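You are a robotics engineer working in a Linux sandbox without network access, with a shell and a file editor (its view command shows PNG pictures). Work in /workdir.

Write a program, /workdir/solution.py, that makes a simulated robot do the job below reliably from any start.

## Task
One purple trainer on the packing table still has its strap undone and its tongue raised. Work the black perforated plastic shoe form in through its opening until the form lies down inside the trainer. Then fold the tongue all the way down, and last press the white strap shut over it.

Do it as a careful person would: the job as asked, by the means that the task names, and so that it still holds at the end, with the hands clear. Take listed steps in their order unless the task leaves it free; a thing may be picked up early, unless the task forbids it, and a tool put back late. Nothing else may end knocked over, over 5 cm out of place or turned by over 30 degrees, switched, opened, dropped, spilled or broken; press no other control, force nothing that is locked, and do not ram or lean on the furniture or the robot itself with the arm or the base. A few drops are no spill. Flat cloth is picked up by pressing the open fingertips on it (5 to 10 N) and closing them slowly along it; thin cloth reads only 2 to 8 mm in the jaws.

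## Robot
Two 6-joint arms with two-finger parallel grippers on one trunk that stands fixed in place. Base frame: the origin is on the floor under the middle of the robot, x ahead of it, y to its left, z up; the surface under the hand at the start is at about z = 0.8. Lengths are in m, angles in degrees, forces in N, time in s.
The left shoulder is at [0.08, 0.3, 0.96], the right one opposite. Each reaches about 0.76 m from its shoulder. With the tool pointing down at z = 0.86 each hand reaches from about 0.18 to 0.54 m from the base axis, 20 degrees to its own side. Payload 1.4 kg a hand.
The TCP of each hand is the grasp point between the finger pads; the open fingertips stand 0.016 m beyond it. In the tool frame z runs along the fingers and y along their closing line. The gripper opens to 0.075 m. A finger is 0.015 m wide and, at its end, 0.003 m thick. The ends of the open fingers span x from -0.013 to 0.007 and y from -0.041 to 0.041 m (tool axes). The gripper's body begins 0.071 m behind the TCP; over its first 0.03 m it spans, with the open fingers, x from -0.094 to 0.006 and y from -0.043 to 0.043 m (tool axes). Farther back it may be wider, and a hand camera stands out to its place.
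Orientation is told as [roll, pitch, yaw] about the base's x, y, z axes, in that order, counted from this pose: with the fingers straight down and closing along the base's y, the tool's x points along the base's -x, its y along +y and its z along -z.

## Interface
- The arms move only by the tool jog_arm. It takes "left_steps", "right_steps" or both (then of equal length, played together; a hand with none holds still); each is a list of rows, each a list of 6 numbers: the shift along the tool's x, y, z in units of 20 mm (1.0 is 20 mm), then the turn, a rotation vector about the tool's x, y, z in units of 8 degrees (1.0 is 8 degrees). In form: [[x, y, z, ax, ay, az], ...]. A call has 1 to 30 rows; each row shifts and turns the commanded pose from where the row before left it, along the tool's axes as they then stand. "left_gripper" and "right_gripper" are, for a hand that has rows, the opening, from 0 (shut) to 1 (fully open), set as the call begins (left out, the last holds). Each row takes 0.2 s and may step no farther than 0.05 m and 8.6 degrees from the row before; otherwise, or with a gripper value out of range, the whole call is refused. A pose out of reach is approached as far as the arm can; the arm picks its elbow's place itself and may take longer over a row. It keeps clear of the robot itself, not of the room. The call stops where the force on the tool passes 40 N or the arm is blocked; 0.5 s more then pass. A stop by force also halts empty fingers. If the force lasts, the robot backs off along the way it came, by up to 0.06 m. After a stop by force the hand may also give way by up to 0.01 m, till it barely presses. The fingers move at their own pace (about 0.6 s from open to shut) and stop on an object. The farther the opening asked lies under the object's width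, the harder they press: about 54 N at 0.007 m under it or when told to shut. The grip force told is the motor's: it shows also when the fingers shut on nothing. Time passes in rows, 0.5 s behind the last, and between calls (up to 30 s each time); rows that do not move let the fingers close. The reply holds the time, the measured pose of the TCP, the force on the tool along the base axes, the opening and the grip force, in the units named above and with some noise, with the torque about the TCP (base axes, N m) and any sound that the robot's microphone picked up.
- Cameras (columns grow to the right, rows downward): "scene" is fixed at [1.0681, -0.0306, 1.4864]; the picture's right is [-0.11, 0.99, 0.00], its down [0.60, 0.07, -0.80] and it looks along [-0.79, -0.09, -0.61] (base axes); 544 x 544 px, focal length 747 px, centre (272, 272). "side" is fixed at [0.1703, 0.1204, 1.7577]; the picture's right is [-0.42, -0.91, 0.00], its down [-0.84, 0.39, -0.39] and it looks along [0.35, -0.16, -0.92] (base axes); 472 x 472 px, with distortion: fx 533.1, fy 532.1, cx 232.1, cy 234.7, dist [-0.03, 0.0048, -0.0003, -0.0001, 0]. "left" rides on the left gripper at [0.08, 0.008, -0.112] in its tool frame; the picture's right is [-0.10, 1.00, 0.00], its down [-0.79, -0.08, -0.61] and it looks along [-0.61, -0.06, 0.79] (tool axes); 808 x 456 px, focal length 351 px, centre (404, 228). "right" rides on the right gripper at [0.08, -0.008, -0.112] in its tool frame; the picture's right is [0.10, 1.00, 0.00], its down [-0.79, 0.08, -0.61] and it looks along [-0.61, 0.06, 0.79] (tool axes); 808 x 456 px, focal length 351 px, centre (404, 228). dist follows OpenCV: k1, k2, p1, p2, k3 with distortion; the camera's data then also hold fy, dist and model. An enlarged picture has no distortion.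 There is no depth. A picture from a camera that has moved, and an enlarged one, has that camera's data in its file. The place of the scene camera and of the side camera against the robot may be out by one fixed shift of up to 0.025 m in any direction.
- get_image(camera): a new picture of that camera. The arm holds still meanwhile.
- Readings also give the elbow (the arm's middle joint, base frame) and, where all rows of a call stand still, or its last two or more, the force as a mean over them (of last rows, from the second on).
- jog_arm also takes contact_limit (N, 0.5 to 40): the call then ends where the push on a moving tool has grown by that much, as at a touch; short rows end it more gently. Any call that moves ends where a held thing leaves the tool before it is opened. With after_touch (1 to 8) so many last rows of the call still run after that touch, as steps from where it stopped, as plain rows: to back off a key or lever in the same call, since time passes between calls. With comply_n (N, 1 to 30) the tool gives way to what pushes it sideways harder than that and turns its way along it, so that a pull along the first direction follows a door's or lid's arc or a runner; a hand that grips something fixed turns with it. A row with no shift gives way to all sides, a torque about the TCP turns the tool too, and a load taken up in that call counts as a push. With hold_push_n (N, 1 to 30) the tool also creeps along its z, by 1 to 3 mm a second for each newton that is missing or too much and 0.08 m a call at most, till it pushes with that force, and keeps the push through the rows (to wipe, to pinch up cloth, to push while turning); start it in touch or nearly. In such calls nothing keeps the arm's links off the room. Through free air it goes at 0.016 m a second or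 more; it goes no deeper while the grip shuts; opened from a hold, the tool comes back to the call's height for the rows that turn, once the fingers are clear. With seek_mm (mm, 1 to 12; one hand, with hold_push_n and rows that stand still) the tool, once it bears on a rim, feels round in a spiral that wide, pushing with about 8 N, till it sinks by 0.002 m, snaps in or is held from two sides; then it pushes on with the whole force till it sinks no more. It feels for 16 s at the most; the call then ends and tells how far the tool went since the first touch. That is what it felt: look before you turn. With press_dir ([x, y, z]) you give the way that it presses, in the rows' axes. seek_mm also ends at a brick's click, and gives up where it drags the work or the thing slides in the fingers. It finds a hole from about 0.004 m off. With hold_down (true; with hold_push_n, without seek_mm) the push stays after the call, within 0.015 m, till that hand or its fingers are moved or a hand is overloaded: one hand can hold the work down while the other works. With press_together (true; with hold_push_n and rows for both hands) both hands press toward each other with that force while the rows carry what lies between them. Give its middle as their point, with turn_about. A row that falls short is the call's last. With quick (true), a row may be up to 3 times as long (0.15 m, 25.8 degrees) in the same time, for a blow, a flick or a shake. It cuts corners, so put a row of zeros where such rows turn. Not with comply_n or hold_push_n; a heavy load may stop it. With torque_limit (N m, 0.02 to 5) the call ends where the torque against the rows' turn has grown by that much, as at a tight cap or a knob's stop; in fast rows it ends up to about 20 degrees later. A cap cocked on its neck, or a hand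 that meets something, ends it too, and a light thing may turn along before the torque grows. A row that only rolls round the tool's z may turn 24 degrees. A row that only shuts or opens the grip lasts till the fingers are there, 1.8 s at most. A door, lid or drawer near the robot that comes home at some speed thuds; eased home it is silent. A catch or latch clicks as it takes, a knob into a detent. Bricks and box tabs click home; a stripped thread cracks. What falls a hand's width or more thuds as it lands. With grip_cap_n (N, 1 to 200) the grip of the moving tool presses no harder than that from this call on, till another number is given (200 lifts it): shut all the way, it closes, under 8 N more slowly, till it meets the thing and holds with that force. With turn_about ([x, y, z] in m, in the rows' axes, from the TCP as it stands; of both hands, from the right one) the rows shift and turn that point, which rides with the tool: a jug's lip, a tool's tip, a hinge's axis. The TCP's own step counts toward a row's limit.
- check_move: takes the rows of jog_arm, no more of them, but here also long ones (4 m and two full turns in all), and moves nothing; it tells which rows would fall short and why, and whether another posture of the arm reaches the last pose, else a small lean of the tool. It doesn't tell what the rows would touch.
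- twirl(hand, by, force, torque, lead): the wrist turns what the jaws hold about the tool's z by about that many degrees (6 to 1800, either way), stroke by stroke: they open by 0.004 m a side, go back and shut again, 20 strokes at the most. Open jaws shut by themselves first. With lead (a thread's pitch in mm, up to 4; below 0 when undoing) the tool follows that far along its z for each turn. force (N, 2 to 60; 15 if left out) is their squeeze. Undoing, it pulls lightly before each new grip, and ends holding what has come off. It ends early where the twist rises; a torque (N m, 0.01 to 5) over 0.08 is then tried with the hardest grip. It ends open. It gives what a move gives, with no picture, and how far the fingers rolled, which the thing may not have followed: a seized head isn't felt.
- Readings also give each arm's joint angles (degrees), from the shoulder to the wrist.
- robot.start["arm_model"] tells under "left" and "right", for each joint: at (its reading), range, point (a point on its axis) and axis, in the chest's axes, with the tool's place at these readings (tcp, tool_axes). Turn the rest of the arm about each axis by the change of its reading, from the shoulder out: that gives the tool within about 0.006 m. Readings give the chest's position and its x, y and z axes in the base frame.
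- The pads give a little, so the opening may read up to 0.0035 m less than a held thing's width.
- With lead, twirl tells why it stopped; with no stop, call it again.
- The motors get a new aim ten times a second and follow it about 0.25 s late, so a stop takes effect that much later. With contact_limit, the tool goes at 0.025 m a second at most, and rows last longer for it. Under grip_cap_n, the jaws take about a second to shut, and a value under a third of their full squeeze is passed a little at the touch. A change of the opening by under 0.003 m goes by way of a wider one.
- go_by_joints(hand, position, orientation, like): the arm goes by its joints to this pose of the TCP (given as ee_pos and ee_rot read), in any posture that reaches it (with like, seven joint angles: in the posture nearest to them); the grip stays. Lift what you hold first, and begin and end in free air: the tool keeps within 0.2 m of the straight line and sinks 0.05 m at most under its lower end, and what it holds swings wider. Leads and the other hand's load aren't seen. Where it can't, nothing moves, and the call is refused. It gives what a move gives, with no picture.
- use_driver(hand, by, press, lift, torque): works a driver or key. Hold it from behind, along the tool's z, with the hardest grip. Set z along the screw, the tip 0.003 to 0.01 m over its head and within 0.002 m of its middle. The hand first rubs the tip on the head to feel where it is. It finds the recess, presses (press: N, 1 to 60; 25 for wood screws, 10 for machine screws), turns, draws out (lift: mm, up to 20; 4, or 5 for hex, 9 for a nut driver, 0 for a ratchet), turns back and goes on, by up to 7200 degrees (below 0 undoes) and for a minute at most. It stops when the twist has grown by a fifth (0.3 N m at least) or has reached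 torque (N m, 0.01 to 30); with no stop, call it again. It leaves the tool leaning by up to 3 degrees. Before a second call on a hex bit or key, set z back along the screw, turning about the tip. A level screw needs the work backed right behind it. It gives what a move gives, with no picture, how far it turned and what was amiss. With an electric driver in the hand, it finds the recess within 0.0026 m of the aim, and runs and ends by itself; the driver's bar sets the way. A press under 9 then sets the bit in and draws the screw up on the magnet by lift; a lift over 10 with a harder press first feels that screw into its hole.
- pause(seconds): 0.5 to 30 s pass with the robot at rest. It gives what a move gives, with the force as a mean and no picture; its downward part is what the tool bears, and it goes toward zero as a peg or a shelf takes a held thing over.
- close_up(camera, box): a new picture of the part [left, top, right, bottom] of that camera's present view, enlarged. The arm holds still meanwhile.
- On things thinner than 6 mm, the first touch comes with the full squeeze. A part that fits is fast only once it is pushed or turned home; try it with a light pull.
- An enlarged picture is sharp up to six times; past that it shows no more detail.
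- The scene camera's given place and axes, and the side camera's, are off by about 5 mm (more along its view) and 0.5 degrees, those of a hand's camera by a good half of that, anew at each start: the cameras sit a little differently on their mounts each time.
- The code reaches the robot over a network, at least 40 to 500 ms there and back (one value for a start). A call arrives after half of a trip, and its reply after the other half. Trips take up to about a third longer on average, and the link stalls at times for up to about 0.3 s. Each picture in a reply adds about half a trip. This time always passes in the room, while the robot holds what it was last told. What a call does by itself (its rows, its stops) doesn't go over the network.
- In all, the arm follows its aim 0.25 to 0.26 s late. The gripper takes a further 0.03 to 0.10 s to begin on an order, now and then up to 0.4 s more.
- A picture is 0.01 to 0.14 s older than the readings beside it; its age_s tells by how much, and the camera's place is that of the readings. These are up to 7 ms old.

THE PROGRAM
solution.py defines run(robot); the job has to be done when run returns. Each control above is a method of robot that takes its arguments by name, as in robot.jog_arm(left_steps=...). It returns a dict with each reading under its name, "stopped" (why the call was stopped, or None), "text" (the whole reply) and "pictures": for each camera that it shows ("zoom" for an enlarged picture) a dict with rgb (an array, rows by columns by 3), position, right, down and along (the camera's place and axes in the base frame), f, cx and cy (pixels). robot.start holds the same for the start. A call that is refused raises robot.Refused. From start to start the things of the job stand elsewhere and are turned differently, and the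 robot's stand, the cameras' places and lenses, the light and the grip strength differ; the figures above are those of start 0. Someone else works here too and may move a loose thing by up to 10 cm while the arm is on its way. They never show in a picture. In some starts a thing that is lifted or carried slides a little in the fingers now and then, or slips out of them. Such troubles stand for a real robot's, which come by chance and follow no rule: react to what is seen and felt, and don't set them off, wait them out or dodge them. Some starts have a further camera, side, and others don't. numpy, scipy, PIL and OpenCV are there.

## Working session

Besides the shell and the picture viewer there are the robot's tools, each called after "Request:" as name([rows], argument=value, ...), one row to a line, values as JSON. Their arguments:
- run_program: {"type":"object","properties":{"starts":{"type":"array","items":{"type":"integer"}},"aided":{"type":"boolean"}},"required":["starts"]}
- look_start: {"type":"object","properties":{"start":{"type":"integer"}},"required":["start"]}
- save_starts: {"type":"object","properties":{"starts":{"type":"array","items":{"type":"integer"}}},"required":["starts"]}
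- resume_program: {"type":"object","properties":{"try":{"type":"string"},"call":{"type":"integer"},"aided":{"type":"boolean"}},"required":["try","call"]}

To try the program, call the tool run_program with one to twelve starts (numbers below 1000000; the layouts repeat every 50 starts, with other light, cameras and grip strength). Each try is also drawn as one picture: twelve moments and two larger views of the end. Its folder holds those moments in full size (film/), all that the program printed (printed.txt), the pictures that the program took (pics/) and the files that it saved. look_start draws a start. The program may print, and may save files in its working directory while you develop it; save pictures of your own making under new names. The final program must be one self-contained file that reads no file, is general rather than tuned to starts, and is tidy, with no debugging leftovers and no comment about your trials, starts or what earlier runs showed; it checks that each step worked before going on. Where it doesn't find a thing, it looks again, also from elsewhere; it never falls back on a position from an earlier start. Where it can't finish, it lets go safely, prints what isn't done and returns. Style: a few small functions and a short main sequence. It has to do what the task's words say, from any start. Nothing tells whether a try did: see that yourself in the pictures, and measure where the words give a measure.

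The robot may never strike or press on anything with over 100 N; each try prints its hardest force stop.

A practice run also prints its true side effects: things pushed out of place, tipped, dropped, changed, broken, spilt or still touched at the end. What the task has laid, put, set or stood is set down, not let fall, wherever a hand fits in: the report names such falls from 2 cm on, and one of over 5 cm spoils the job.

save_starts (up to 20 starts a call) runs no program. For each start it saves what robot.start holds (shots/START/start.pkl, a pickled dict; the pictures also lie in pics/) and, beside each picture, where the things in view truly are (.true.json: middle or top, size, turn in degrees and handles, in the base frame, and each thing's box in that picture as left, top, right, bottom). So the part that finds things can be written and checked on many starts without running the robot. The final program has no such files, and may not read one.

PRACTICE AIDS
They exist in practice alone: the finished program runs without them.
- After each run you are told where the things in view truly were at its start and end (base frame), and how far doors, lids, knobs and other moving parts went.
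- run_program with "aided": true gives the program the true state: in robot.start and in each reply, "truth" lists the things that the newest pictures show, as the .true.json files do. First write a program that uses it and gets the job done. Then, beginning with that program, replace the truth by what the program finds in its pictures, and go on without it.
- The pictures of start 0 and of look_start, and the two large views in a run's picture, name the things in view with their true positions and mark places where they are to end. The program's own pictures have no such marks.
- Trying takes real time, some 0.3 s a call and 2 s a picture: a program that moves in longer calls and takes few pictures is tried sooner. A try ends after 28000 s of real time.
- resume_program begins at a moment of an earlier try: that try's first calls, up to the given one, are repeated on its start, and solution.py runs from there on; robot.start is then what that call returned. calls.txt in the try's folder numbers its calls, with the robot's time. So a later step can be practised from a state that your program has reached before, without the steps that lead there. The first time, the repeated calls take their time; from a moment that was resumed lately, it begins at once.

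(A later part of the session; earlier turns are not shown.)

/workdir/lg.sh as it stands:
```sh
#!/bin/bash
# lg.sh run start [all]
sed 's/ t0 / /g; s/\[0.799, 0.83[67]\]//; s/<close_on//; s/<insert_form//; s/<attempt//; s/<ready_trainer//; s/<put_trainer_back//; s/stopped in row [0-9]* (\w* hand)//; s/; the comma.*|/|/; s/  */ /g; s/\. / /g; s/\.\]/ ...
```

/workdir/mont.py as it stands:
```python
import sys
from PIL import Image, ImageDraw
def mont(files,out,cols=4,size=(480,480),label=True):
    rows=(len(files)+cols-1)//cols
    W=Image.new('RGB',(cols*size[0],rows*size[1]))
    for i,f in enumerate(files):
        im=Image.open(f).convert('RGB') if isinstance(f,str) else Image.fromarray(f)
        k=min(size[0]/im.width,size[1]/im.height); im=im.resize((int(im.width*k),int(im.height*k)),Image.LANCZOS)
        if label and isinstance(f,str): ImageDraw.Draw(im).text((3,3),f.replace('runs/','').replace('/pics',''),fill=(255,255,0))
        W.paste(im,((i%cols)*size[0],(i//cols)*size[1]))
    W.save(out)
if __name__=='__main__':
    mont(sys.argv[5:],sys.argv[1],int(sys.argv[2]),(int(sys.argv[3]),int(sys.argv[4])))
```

Request:
run_program(starts=[4,2,19,5], aided=true)

```text
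start 4: the program ran to its end; ended at 354 s after 166 calls; force stops 0; side effects: shoe p was pushed out of place; picture: runs/037_start4/film.png
truly, at the start (base frame, m): small shoe form middle [0.606, 0.163, 0.818], turned 63.0 degrees; small purple right trainer middle [0.644, -0.12, 0.852], turned 89.0 degrees; shoe tongue middle [0.611, -0.118, 0.903], turned to 75.0 degrees (shut 0.0, open 75.0); hook-and-loop strap middle [0.64, -0.179, 0.882], turned to 88.0 degrees (shut 0.0, open 88.0); strap end middle [0.639, -0.2, 0.936], turned to 70.4 degrees (shut 0.0, open 70.0); inner side of the collar middle [0.677, -0.148, 0.871], turned to -0.0 degrees (shut 0.0, open 28.0); outer side of the collar middle [0.678, -0.092, 0.871], turned to -0.0 degrees (shut 0.0, open 28.0); check card middle [0.78, 0.14, 0.8], turned -88.0 degrees; outer side of the collar middle [0.815, -0.429, 0.871], turned to -0.0 degrees (shut 0.0, open 28.0)
truly, at the end (base frame, m): small shoe form middle [0.545, -0.227, 0.84], turned 86.0 degrees; small purple right trainer middle [0.543, -0.229, 0.852], turned 88.0 degrees; shoe tongue middle [0.547, -0.229, 0.879], turned to -0.0 degrees (shut 0.0, open 75.0); hook-and-loop strap middle [0.54, -0.246, 0.883], turned to -0.0 degrees (shut 0.0, open 88.0); inner side of the collar middle [0.576, -0.258, 0.871], turned to -0.0 degrees (shut 0.0, open 28.0); strap end middle [0.541, -0.197, 0.869], turned to -0.0 degrees (shut 0.0, open 70.0); outer side of the collar middle [0.578, -0.202, 0.871], turned to -0.0 degrees (shut 0.0, open 28.0)
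truly, parts that move: shoe tongue turns from 0 (shut) to 75 (open) degrees: 75 at the start, -0 to 75 on the way, -0 at the end; hook-and-loop strap turns from 0 (shut) to 88 (open) degrees: 88 at the start, -0 to 88 on the way, -0 at the end; strap end turns from 0 (shut) to 70 (open) degrees: 70.4 at the start, -0 to 70.4 on the way, -0 at the end; inner side of the collar turns from 0 (shut) to 28 (open) degrees: -0 at the start, -0 to -0 on the way, -0 at the end; outer side of the collar turns from 0 (shut) to 28 (open) degrees: -0 at the start, -0 to -0 on the way, -0 at the end; outer side of the collar turns from 0 (shut) to 28 (open) degrees: -0 at the start, -0 to -0 on the way, -0 at the end; shoe tongue turns from 0 (shut) to 75 (open) degrees: 75 at the start, 75 to 75 on the way, 75 at the end; hook-and-loop strap turns from 0 (shut) to 88 (open) degrees: 88 at the start, 88 to 88 on the way, 88 at the end
put_trainer_back: the trainer is not where it was
put_trainer_back: the trainer is not where it was
put_trainer_back: the trainer is not where it was
put_trainer_back: the trainer is not where it was
Not done: put_trainer_back

start 2: the program ran to its end; ended at 89 s after 34 calls; force stops 0; side effects: none; picture: runs/037_start2/film.png
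truly, at the start (base frame, m): small shoe form middle [0.509, 0.006, 0.818], turned 39.0 degrees; small purple right trainer middle [0.563, -0.23, 0.852], turned -50.0 degrees; shoe tongue middle [0.589, -0.209, 0.903], turned to 75.0 degrees (shut 0.0, open 75.0); hook-and-loop strap middle [0.527, -0.182, 0.882], turned to 88.0 degrees (shut 0.0, open 88.0); inner side of the collar middle [0.52, -0.23, 0.871], turned to -0.0 degrees (shut 0.0, open 28.0); outer side of the collar middle [0.556, -0.273, 0.871], turned to -0.0 degrees (shut 0.0, open 28.0); strap end middle [0.514, -0.167, 0.936], turned to 70.4 degrees (shut 0.0, open 70.0); check card middle [0.73, 0.19, 0.8], turned -88.0 degrees; outer side of the collar middle [0.765, -0.379, 0.871], turned to -0.0 degrees (shut 0.0, open 28.0); inner side of the collar middle [0.77, -0.435, 0.871], turned to -0.0 degrees (shut 0.0, open 28.0); crepe rubber block middle [0.71, 0.06, 0.81], turned -78.0 degrees; strap end middle [0.802, -0.373, 0.869], turned to -0.0 degrees (shut 0.0, open 70.0); shoe tongue middle [0.797, -0.405, 0.879], turned to -0.0 degrees (shut 0.0, open 75.0); small purple left trainer middle [0.801, -0.405, 0.852], turned -86.0 degrees; top drawer middle [0.662, 0.58, 0.661], slid to 0.0 (shut 0.0, open 0.415)
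truly, at the end (base frame, m): small shoe form middle [0.509, 0.006, 0.818], turned 39.0 degrees; small purple right trainer middle [0.563, -0.23, 0.852], turned -50.0 degrees; shoe tongue middle [0.589, -0.209, 0.903], turned to 75.0 degrees (shut 0.0, open 75.0); hook-and-loop strap middle [0.527, -0.182, 0.882], turned to 88.0 degrees (shut 0.0, open 88.0); inner side of the collar middle [0.52, -0.23, 0.871], turned to -0.0 degrees (shut 0.0, open 28.0); outer side of the collar middle [0.556, -0.273, 0.871], turned to -0.0 degrees (shut 0.0, open 28.0); strap end middle [0.514, -0.167, 0.936], turned to 70.4 degrees (shut 0.0, open 70.0)
truly, parts that move: shoe tongue turns from 0 (shut) to 75 (open) degrees: 75 at the start, 75 to 75 on the way, 75 at the end; hook-and-loop strap turns from 0 (shut) to 88 (open) degrees: 88 at the start, 88 to 88 on the way, 88 at the end; inner side of the collar turns from 0 (shut) to 28 (open) degrees: -0 at the start, -0 to -0 on the way, -0 at the end; outer side of the collar turns from 0 (shut) to 28 (open) degrees: -0 at the start, -0 to -0 on the way, -0 at the end; strap end turns from 0 (shut) to 70 (open) degrees: 70.4 at the start, 70.4 to 70.4 on the way, 70.4 at the end; outer side of the collar turns from 0 (shut) to 28 (open) degrees: -0 at the start, -0 to -0 on the way, -0 at the end; inner side of the collar turns from 0 (shut) to 28 (open) degrees: -0 at the start, -0 to -0 on the way, -0 at the end; strap end turns from 0 (shut) to 70 (open) degrees: -0 at the start, -0 to -0 on the way, -0 at the end
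insert_form: the trainer is not where it was
insert_form: the trainer is not where it was
insert_form: the trainer is not where it was
insert_form: the trainer is not where it was
Not done: insert_form, fold_tongue, press_strap

start 19: the program ran to its end; ended at 449 s after 175 calls; force stops 0; side effects: none; picture: runs/037_start19/film.png
truly, at the start (base frame, m): small shoe form middle [0.549, 0.218, 0.818], turned 103.0 degrees; small purple right trainer middle [0.555, -0.058, 0.852], turned 127.0 degrees; shoe tongue middle [0.528, -0.077, 0.903], turned to 75.0 degrees (shut 0.0, open 75.0); hook-and-loop strap middle [0.589, -0.107, 0.882], turned to 88.0 degrees (shut 0.0, open 88.0); strap end middle [0.601, -0.123, 0.936], turned to 70.4 degrees (shut 0.0, open 70.0); inner side of the collar middle [0.599, -0.059, 0.871], turned to -0.0 degrees (shut 0.0, open 28.0); outer side of the collar middle [0.564, -0.014, 0.871], turned to -0.0 degrees (shut 0.0, open 28.0); check card middle [0.73, 0.24, 0.8], turned -88.0 degrees; crepe rubber block middle [0.71, 0.11, 0.81], turned -78.0 degrees
truly, at the end (base frame, m): small shoe form middle [0.558, -0.057, 0.84], turned 126.0 degrees; small purple right trainer middle [0.565, -0.054, 0.852], turned 127.0 degrees; shoe tongue middle [0.539, -0.073, 0.903], turned to 74.9 degrees (shut 0.0, open 75.0); hook-and-loop strap middle [0.6, -0.103, 0.882], turned to 88.0 degrees (shut 0.0, open 88.0)
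truly, parts that move: shoe tongue turns from 0 (shut) to 75 (open) degrees: 75 at the start, 74.7 to 75 on the way, 74.9 at the end; hook-and-loop strap turns from 0 (shut) to 88 (open) degrees: 88 at the start, 87.9 to 88 on the way, 88 at the end; strap end turns from 0 (shut) to 70 (open) degrees: 70.4 at the start, 70.4 to 70.4 on the way, 70.4 at the end; inner side of the collar turns from 0 (shut) to 28 (open) degrees: -0 at the start, -0 to -0 on the way, -0 at the end; outer side of the collar turns from 0 (shut) to 28 (open) degrees: -0 at the start, -0 to 10.5 on the way, -0 at the end; shoe box lid turns from 0 (shut) to 125 (open) degrees: 108 at the start, 108 to 108 on the way, 108 at the end; outer side of the collar turns from 0 (shut) to 28 (open) degrees: -0 at the start, -0 to 10.5 on the way, -0 at the end; outer side of the collar turns from 0 (shut) to 28 (open) degrees: -0 at the start, -0 to -0 on the way, -0 at the end
insert_form: the arm was stopped: stopped in row 3 (right hand): the held thing left the tool; the commanded pose is now the measured one
insert_form: the shoe form is nowhere to be seen
insert_form: the shoe form is nowhere to be seen
insert_form: the shoe form is nowhere to be seen
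Not done: insert_form, fold_tongue, press_strap

start 5: the program ran to its end; ended at 229 s after 105 calls; force stops 0; side effects: none; picture: runs/037_start5/film.png
truly, at the start (base frame, m): small shoe form middle [0.6, 0.164, 0.818], turned -109.0 degrees; small purple right trainer middle [0.643, -0.197, 0.852], turned 16.0 degrees; shoe tongue middle [0.635, -0.165, 0.903], turned to 75.0 degrees (shut 0.0, open 75.0); hook-and-loop strap middle [0.585, -0.211, 0.882], turned to 88.0 degrees (shut 0.0, open 88.0); strap end middle [0.566, -0.216, 0.936], turned to 70.4 degrees (shut 0.0, open 70.0); inner side of the collar middle [0.627, -0.237, 0.871], turned to -0.0 degrees (shut 0.0, open 28.0); outer side of the collar middle [0.681, -0.221, 0.871], turned to -0.0 degrees (shut 0.0, open 28.0); check card middle [0.73, 0.19, 0.8], turned -88.0 degrees; outer side of the collar middle [0.765, -0.379, 0.871], turned to -0.0 degrees (shut 0.0, open 28.0); inner side of the collar middle [0.77, -0.435, 0.871], turned to -0.0 degrees (shut 0.0, open 28.0); crepe rubber block middle [0.71, 0.06, 0.81], turned -78.0 degrees; strap end middle [0.802, -0.373, 0.869], turned to -0.0 degrees (shut 0.0, open 70.0); shoe tongue middle [0.797, -0.405, 0.879], turned to -0.0 degrees (shut 0.0, open 75.0); small purple left trainer middle [0.801, -0.405, 0.852], turned -86.0 degrees; hook-and-loop strap middle [0.805, -0.422, 0.883], turned to -0.0 degrees (shut 0.0, open 88.0)
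truly, at the end (base frame, m): small shoe form middle [0.6, 0.164, 0.818], turned -109.0 degrees; small purple right trainer middle [0.637, -0.209, 0.852], turned 15.0 degrees; shoe tongue middle [0.629, -0.178, 0.903], turned to 75.0 degrees (shut 0.0, open 75.0); hook-and-loop strap middle [0.579, -0.222, 0.882], turned to 87.6 degrees (shut 0.0, open 88.0); strap end middle [0.56, -0.227, 0.936], turned to 70.0 degrees (shut 0.0, open 70.0)
truly, parts that move: shoe tongue turns from 0 (shut) to 75 (open) degrees: 75 at the start, 75 to 75 on the way, 75 at the end; hook-and-loop strap turns from 0 (shut) to 88 (open) degrees: 88 at the start, 88 to 88 on the way, 88 at the end; strap end turns from 0 (shut) to 70 (open) degrees: 70.4 at the start, 70.4 to 70.4 on the way, 70.4 at the end; inner side of the collar turns from 0 (shut) to 28 (open) degrees: -0 at the start, -0 to -0 on the way, -0 at the end; outer side of the collar turns from 0 (shut) to 28 (open) degrees: -0 at the start, -0 to -0 on the way, -0 at the end; outer side of the collar turns from 0 (shut) to 28 (open) degrees: -0 at the start, -0 to -0 on the way, -0 at the end; inner side of the collar turns from 0 (shut) to 28 (open) degrees: -0 at the start, -0 to -0 on the way, -0 at the end; strap end turns from 0 (shut) to 70 (open) degrees: -0 at the start, -0 to -0 on the way, -0 at the end
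insert_form: a place is out of the arm's reach
insert_form: a place is out of the arm's reach
insert_form: a place is out of the arm's reach
insert_form: a place is out of the arm's reach
put_trainer_back: the trainer is not where it was
Not done: insert_form, fold_tongue, press_strap
```

```bash
cd /workdir && for s in 2 5 19; do echo == $s; ./lg.sh 037 $s | grep -v 'grip<run' | cut -c1-150; done; echo == 4;  ./lg.sh 037 4 | grep -v 'grip<run' | cut -c1-150 | sed -n '1,12p;/^seat/,$p' | grep -v trace
```

```text
== 2
 see trainer .89 [-6.4 -9.7 0.1 0 0.1 0.2]
19s r travel<drag [2.4 0.5 3.9] w41 F1 | shoe [.563 -.23] -50 form [-215 110 18] y89 
 see trainer .43 [-16.6 -11.1 -2.4 1.6 2.1 0.8]
!! insert_form: the trainer is not where it was
 see trainer .88 [-6.1 -9.9 0.1 0 0 -0.1]
 see trainer .44 [-15.6 -10.3 -3 1.6 1.8 0.6]
!! insert_form: the trainer is not where it was
 see trainer .90 [-6.4 -9.8 0.1 0 0.1 0.2]
 see trainer .44 [-2.9 2 -13.1 2.2 -0.1 -0.7]
!! insert_form: the trainer is not where it was
 see trainer .91 [-6.1 -9.9 0.1 0 0 -0.1]
 see trainer .44 [-16.2 -11.2 -2.7 1.7 1.5 0.4]
!! insert_form: the trainer is not where it was
!! Not done: insert_form fold_tongue press_strap
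== 5
 see trainer .94 [5.6 -2.7 -0 -0 0.1 1.2]
21s r travel<drag [-0 0.2 7.8] w41 F1 | shoe [.643 -.197] 16 form [58 359 18] y-125 
 see trainer .82 [2.9 0.9 0 0.5 1.2 0 ]
 see trainer .85 [3.8 0.6 0.3 0.5 1.3 -0 ]
30s r grip<drag [0.6 -0.1 8.1] w8 F0 | shoe [.643 -.198] 21 form [90 353 18] y-130 
32s r drag<bring [1.9 -0.3 0.8] w8 F-1 | shoe [.545 -.242 .853] 23 t1 form [209 352 18] y-132 
35s r grip<drag<bring [1.7 0.4 0.2] w41 F-1 | shoe [.546 -.241] 23 form [208 352 18] y-132 
 see trainer .83 [1.6 -0.8 -1.5 0.4 1.7 -0.7]
 see trainer .87 [2 -2.8 0.7 -0.4 1.2 -0.5]
 see trainer .83 [2.7 -3.1 1.6 -0.4 1.2 -0.8]
52s r grip<drag [0.9 -0.3 8.2] w8 F1 | shoe [.546 -.243] 26 form [227 342 18] y-135 co 3.8
61s r drag<bring [1.5 4.1 1.5] w8 F0 | shoe [.517 -.322] -164 form [-214 -444 18] y55 co 9.3
63s r grip<drag<bring [-0.7 1.4 0.4] w42 F-1 | shoe [.517 -.323] -164 form [-214 -445 18] y55 
 see trainer .77 [-6.5 3 -0.6 0.7 1.6 -0.9]
 see trainer .89 [-9 4 -3 0.5 2.1 -0.5]
 see form 1.00 [0.5 -3.4 26.5 170.2 -55.3 -17.3]
!! insert_form: a place is out of the arm's reach
 see trainer .89 [-8.6 4.4 -2.8 0.5 2 -0.4]
!! insert_form: a place is out of the arm's reach
 see trainer .89 [-8.7 4.2 -2.7 0.4 2 -0.4]
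!! insert_form: a place is out of the arm's reach
 see trainer .87 [-8.8 4.8 -2.5 0.5 2 -0.5]
!! insert_form: a place is out of the arm's reach
 see trainer .77 [-7.3 4.1 -0.8 0.3 1.7 -0.6]
 see trainer .64 [-8.5 4.9 -1.3 0.1 1.6 -1.3]
161s r grip<drag [-0.1 1.4 -2.4] w7 F2 | shoe [.52 -.32] -162 form [-226 -436 18] y53 co 11.1
170s r drag<bring [-3.3 -2.6 -2.9] w7 F-1 | shoe [.531 -.241] 20 form [203 357 18] y-129 co 7.8
172s r grip<drag<bring [-3.4 -4.2 -2.4] w41 F-0 | shoe [.531 -.24] 20 form [203 356 18] y-129 
 see trainer .88 [1.7 -4.3 1.2 -0.6 1.6 -0.8]
 see trainer .55 [-2.9 2.6 -5.4 -0.3 1.3 -0.8]
!! put_trainer_back: the trainer is not where it was
 see trainer .87 [5.1 -2.9 -0.3 0 0.1 0.5]
 see trainer .81 [-2.8 4.6 -4.5 -0.2 1 -0.4]
 see trainer .78 [-2.3 3.3 -5.3 -0.2 1.1 -0.5]
212s r grip<drag [4.8 -0.2 3.7] w10 F2 | shoe [.533 -.241] 18 form [189 364 18] y-127 co 0.5
214s r drag<bring [-4.3 -2 4.6] w9 F1 | shoe [.633 -.21 .855] 16 t5 form [71 369 18] y-125 
217s r grip<drag<bring [1.1 -2.1 10 ] w42 F1 | shoe [.637 -.209] 15 form [61 370 18] y-124 st 87.5
219s r drag<bring [-0.7 0.4 -4.6] w42 F-4 | shoe [.637 -.209] 15 form [61 370 18] y-124 st 87.6
 see trainer .76 [-1.5 3.6 -2.7 -0.3 1.4 -0.3]
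!! Not done: insert_form fold_tongue press_strap
== 19
 see trainer .92 [1.2 10.8 -0 0 0 0.6]
23s r travel<drag [-0.4 3 2.9] w41 F0 | shoe [.555 -.058] 127 form [224 -161 18] y-24 
 see trainer .72 [-1.5 15.9 7.9 2.6 -1.6 -1.5]
 see trainer .86 [-2.8 14.2 8.4 2.7 -2.1 -1.9]
33s r grip<drag [0.2 -1.7 -0.8] w7 F-0 | shoe [.56 -.06] 132 form [214 -178 18] y-29 co 10.4
41s r drag<bring [-0.7 2.3 -2.3] w7 F-1 | shoe [.522 -.32 .858] -164 t4 form [-174 -510 18] y-93 co 10.5
44s r grip<drag<bring [-0.6 3.5 -2.7] w41 F0 | shoe [.52 -.316] -164 form [-175 -505 18] y-93 
 see trainer .91 [-0.5 -10.9 2.3 -1.2 -1.2 -1.8]
 see trainer .92 [8.9 -9 6.1 -1.2 -2 -2 ]
 see form 1.00 [0.2 10.9 -0.4 -0 -0 0.5]
 see form .98 [-0.5 -1.8 -2.6 -0.4 -0.4 -1 ]
 see form .94 [-1.2 -1 -2.2 -0.4 -0.4 -0.7]
81s l grip<drag [0.2 0.4 1.9] w53 F1 | shoe [.52 -.316] -164 form [-173 -505 18] y-93 t1 
87s l drag<bring [1.2 -2.1 1.6] w53 F2 | shoe [.52 -.316] -164 form [-94 -356 18] y-29 t1 
90s l grip<drag<bring [-0.3 -1.5 2.5] w75 F0 | shoe [.52 -.316] -164 form [-94 -356 18] y-29 
 see form 1.00 [-1.7 -6.6 -0.7 -0.8 -0.3 -0.5]
 see form .98 [2.4 -3.3 -1.1 -0.6 0 -0.1]
 see form .72 [1.8 -2.5 -0.3 -0.7 0 -0.4]
114s l grip<drag [1.7 -2.8 2.1] w53 F2 | shoe [.52 -.316] -164 form [-96 -354 19] y-29 t2 [.799 .838]
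118s l drag<bring [-2.3 -0.3 2.1] w53 F-0 | shoe [.52 -.316] -164 form [-52 -234 20] y18 t3 [0.8 .839]
122s l grip<drag<bring [-1.9 0.1 2.5] w75 F0 | shoe [.52 -.316] -164 form [-54 -234 18] y18 
 see form .98 [0.8 -5.7 1.5 -0.1 -0.2 -2.2]
 see form .98 [-3.9 10.8 7 0.1 -0.1 -1.6]
 see form .89 [-6.9 8.6 7.2 0.1 -0.1 -0.9]
154s r pick_form [-0.2 1.3 1.7] w20 F0 | shoe [.52 -.316] -164 form [-55 -230 18] y17 
156s r grip<pick_form [1.1 1.6 1.3] w0 F-1 | shoe [.52 -.316] -164 form [-66 -230 27] y16 t20 [.796 .858]
161s r lead_form [-0.3 -0.2 -3.5] w0 F-3 | shoe [.52 -.316] -164 form [-49 -66 161] y-2 t29 [.918 1.004]
 see form .83 [-2.5 9.4 153.2 28.3 6.5 -1.5]
held [-2.5 12 10.5 4.5 -16 -1.4]
 see trainer .76 [3.4 -0.8 6.2 -1.1 -2 -1.1]
172s r lead_form [-0.1 0.7 0.8] w0 F2 | shoe [.52 -.316] -164 form [-1 4 61] y0 t29 [.819 .903]
174s r grip [-1.5 0.5 -1.3] w10 F1 | shoe [.521 -.315] -166 form [-0 8 40] y-1 t2 [.819 .86]
181s r grip<press [-0.3 1 1.1] w16 F-0 | 
188s r trace<press [-2 -30 51] w17 F13 | shoe [.521 -.315] -166 form [-0 7 40] y-2 t2 [.819 .86]
189s r trace<press [5 -34 56] w16 F0 : the held thing left the tool| shoe [.521 -.315] -166 form [3 8 40] y0 t2 [.819 .86]
!! insert_form: the arm was stopped: : the held thing left the tool; the commanded pose is now the measured one
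212s r travel<survey [1.8 -1.1 3.1] w75 F-3 | shoe [.521 -.315] -165 form [2 8 40] y-1 t2 [.819 .86]
 see trainer .91 [8.3 -7.4 5.8 -0.9 -1.7 -1.9]
 see form .45 [-1.7 23.9 -0 -0 -0 4.7]
 see form .47 [-113.8 429.9 26.8 -6.9 176.8 16.7]
 see form .42 [135.4 6.1 26.9 169.1 -11 -5 ]
 see form .43 [-164.5 312.7 26.7 142.7 -96.4 -12.3]
 see form .18 [-154.5 602 -0 0 0 -16.4]
 see form .56 [138.5 -175.2 27.1 124.2 116.3 8 ]
!! insert_form: the form is nowhere to be seen
 see trainer .91 [9.1 -7.1 5.8 -0.9 -2.1 -2 ]
 see form .47 [-1.7 23.9 -0 -0 -0 4.7]
 see form .49 [-113.9 429.9 26.8 -6.9 176.8 16.7]
 see form .46 [100.8 4.4 26.6 18.5 174.5 15.9]
 see form .34 [-199.2 207.7 26.7 -23.9 176.4 17 ]
 see form .31 [-158.3 91.2 -0.1 -0 -0 -13.2]
 see form .57 [106.7 -111.9 26.4 -3.8 176.8 16.6]
!! insert_form: the form is nowhere to be seen
 see trainer .93 [8.8 -7.6 6.2 -1 -2 -2 ]
 see form .45 [-1.7 23.9 -0 -0 -0 4.7]
 see form .49 [-113.8 429.9 26.8 -7 176.8 16.7]
 see form .43 [100.7 2 26.7 19.9 174.3 15.8]
 see form .32 [-198.3 209.3 26.7 -24.1 176.4 17 ]
 see form .40 [84.1 -122.6 26.5 -39.2 174.6 17.3]
 see form .57 [100.4 -119.2 26.5 -39.6 174.5 17.3]
!! insert_form: the form is nowhere to be seen
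 see trainer .77 [7.4 7.4 5.9 0.9 -3.8 -1.8]
 see trainer .65 [5.7 6.1 6.2 0.7 -3.8 -1.9]
400s r grip<drag [-0.1 -0.7 0.2] w8 F0 | shoe [.521 -.315 .853] -166 t1 form [2 8 41] y-1 t3 [.819 .862] ci 1.2
402s r drag<bring [0 3.5 -0.7] w8 F-1 | shoe [.512 -.254 .853] 176 t1 form [2 7 41] y-1 t3 [.819 .862] ci 1.6
405s r grip<drag<bring [-0.4 1.6 1.4] w41 F-0 | shoe [.511 -.253] 176 form [1 8 40] y-1 t2 [.819 .86]
 see trainer .71 [6.6 10.1 3.9 1.3 -3.3 -1.3]
 see trainer .86 [0.1 -5.7 2.8 -0.4 -1.5 -1.4]
 see trainer .94 [-0.8 -4.9 1.9 -0.4 -1.6 -1.3]
427s r grip<drag [-2.7 1 -3.1] w7 F0 | shoe [.512 -.253] 177 form [2 8 40] y-1 t2 [.819 .86]
433s r drag<bring [6.5 -1.2 10 ] w7 F-2 | shoe [.566 -.053 .855] 127 t2 form [2 9 43] y-1 t1 [.824 .862] co 3.2
436s r grip<drag<bring [7.2 -2.1 13.5] w41 F-2 | shoe [.565 -.054] 127 form [2 7 40] y-1 t2 [.819 .86]
 see trainer .68 [-0.9 15.9 11.1 1.4 0.2 -2.2]
!! Not done: insert_form fold_tongue press_strap
== 4
 see trainer 1.00 [-0.5 -3.8 -0 0 -0 -0.1]
21s r travel<drag [0.6 1 1.8] w41 F-4 | shoe [.644 -.12] 89 form [282 43 18] y-26 
 see trainer .80 [8.1 1.9 2.3 -0 -1.3 -1.2]
 see trainer .79 [6.3 2.1 2.9 -0 -1.3 -1 ]
30s r grip<drag [1.8 -0.3 -0.2] w14 F0 | shoe [.645 -.126 .853] 79 t1 form [276 93 18] y-16 
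32s r drag<bring [0.2 1.9 -1.3] w14 F1 | shoe [.555 -.209 .853] 81 t2 form [375 8 18] y-18 
34s r grip<drag<bring [0.2 1.6 -1.4] w41 F-1 | shoe [.556 -.207] 81 form [373 8 18] y-18 
 see trainer .87 [6.4 -2.9 2.5 -0.9 -2.1 -1 ]
 see trainer .83 [7.7 1.2 3 -0.6 -1.2 -0.8]
 see trainer .83 [6.3 2.1 1.7 -0.9 -1.7 -0.7]
51s r grip<drag [0.9 1.1 -0.2] w8 F0 | shoe [.559 -.215] 87 form [380 -27 18] y-24 co 7.3
59s r drag<bring [0.6 1 -3.7] w7 F-1 | shoe [.519 -.328 .853] -163 t1 form [-227 -444 18] y-134 co 8.7
seat 57.34120125840899
 see trainer .91 [8.8 -2.9 0.7 -1.7 -1.6 -0 ]
224s r grip<press<fold_tongue [-2.1 -0.7 -1.6] w20 F1 | 
tongue 85.56437112609696
 see trainer .81 [8.4 -1.4 -1 -1.5 -0.8 0.2]
240s r grip<press<press_strap [0.6 0.9 1.8] w0 F2 | 
strap 91.05255500604903
 see trainer .76 [8.3 -1 -1.8 -1.4 -0.8 0.3]
 see trainer .75 [5 0.3 1.2 -1.8 -1 0.1]
 see trainer .73 [4.4 3 0.5 -1.9 -1.1 0.3]
268s r grip<drag [-2.5 0.9 3.6] w68 F4 | shoe [.528 -.325] -164 form [1 -2 40] y-2 t3 [.819 .861] tg -0 st -0.0
275s r drag<bring [-2.9 -5 6.2] w68 F-0 | shoe [.542 -.23] 87 t1 form [2 -2 40] y-1 t3 [.819 .861] tg -0 st -0.0
277s r grip<drag<bring [-0.9 -2.3 1.2] w75 F2 | shoe [.543 -.229] 88 form [2 -2 40] y-2 t3 [.819 .861] tg -0 st -0.0
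 see trainer .87 [13.7 1.1 2.7 -1 -2.8 -0.7]
 see trainer .53 [41.9 11.4 9.5 0.5 -0 -9.2]
!! put_trainer_back: the trainer is not where it was
 see trainer .86 [-0.8 -5 -0.4 0 0 0.2]
 see trainer .53 [33.4 12.3 8.9 0.7 -0.6 -7.3]
!! put_trainer_back: the trainer is not where it was
 see trainer .87 [-0.8 -5.1 -0.4 0 0 0.2]
 see trainer .55 [27.4 -2.7 10.7 0 0.4 0.8]
!! put_trainer_back: the trainer is not where it was
 see trainer .85 [-0.9 -5.1 -0.4 0 0 0.3]
 see trainer .53 [33.8 12 8.9 0.9 -0.6 -7.2]
!! put_trainer_back: the trainer is not where it was
!! Not done: put_trainer_back
```

```bash
cd /workdir && python3 mont.py pics/a.png 2 700 400 runs/037_start2/d02*.png $(ls runs/037_start4/d*.png | tail -1) $(ls runs/037_start5/d*form.png | head -1) runs/037_start5/d16*.png
```

```text
(no output)
```

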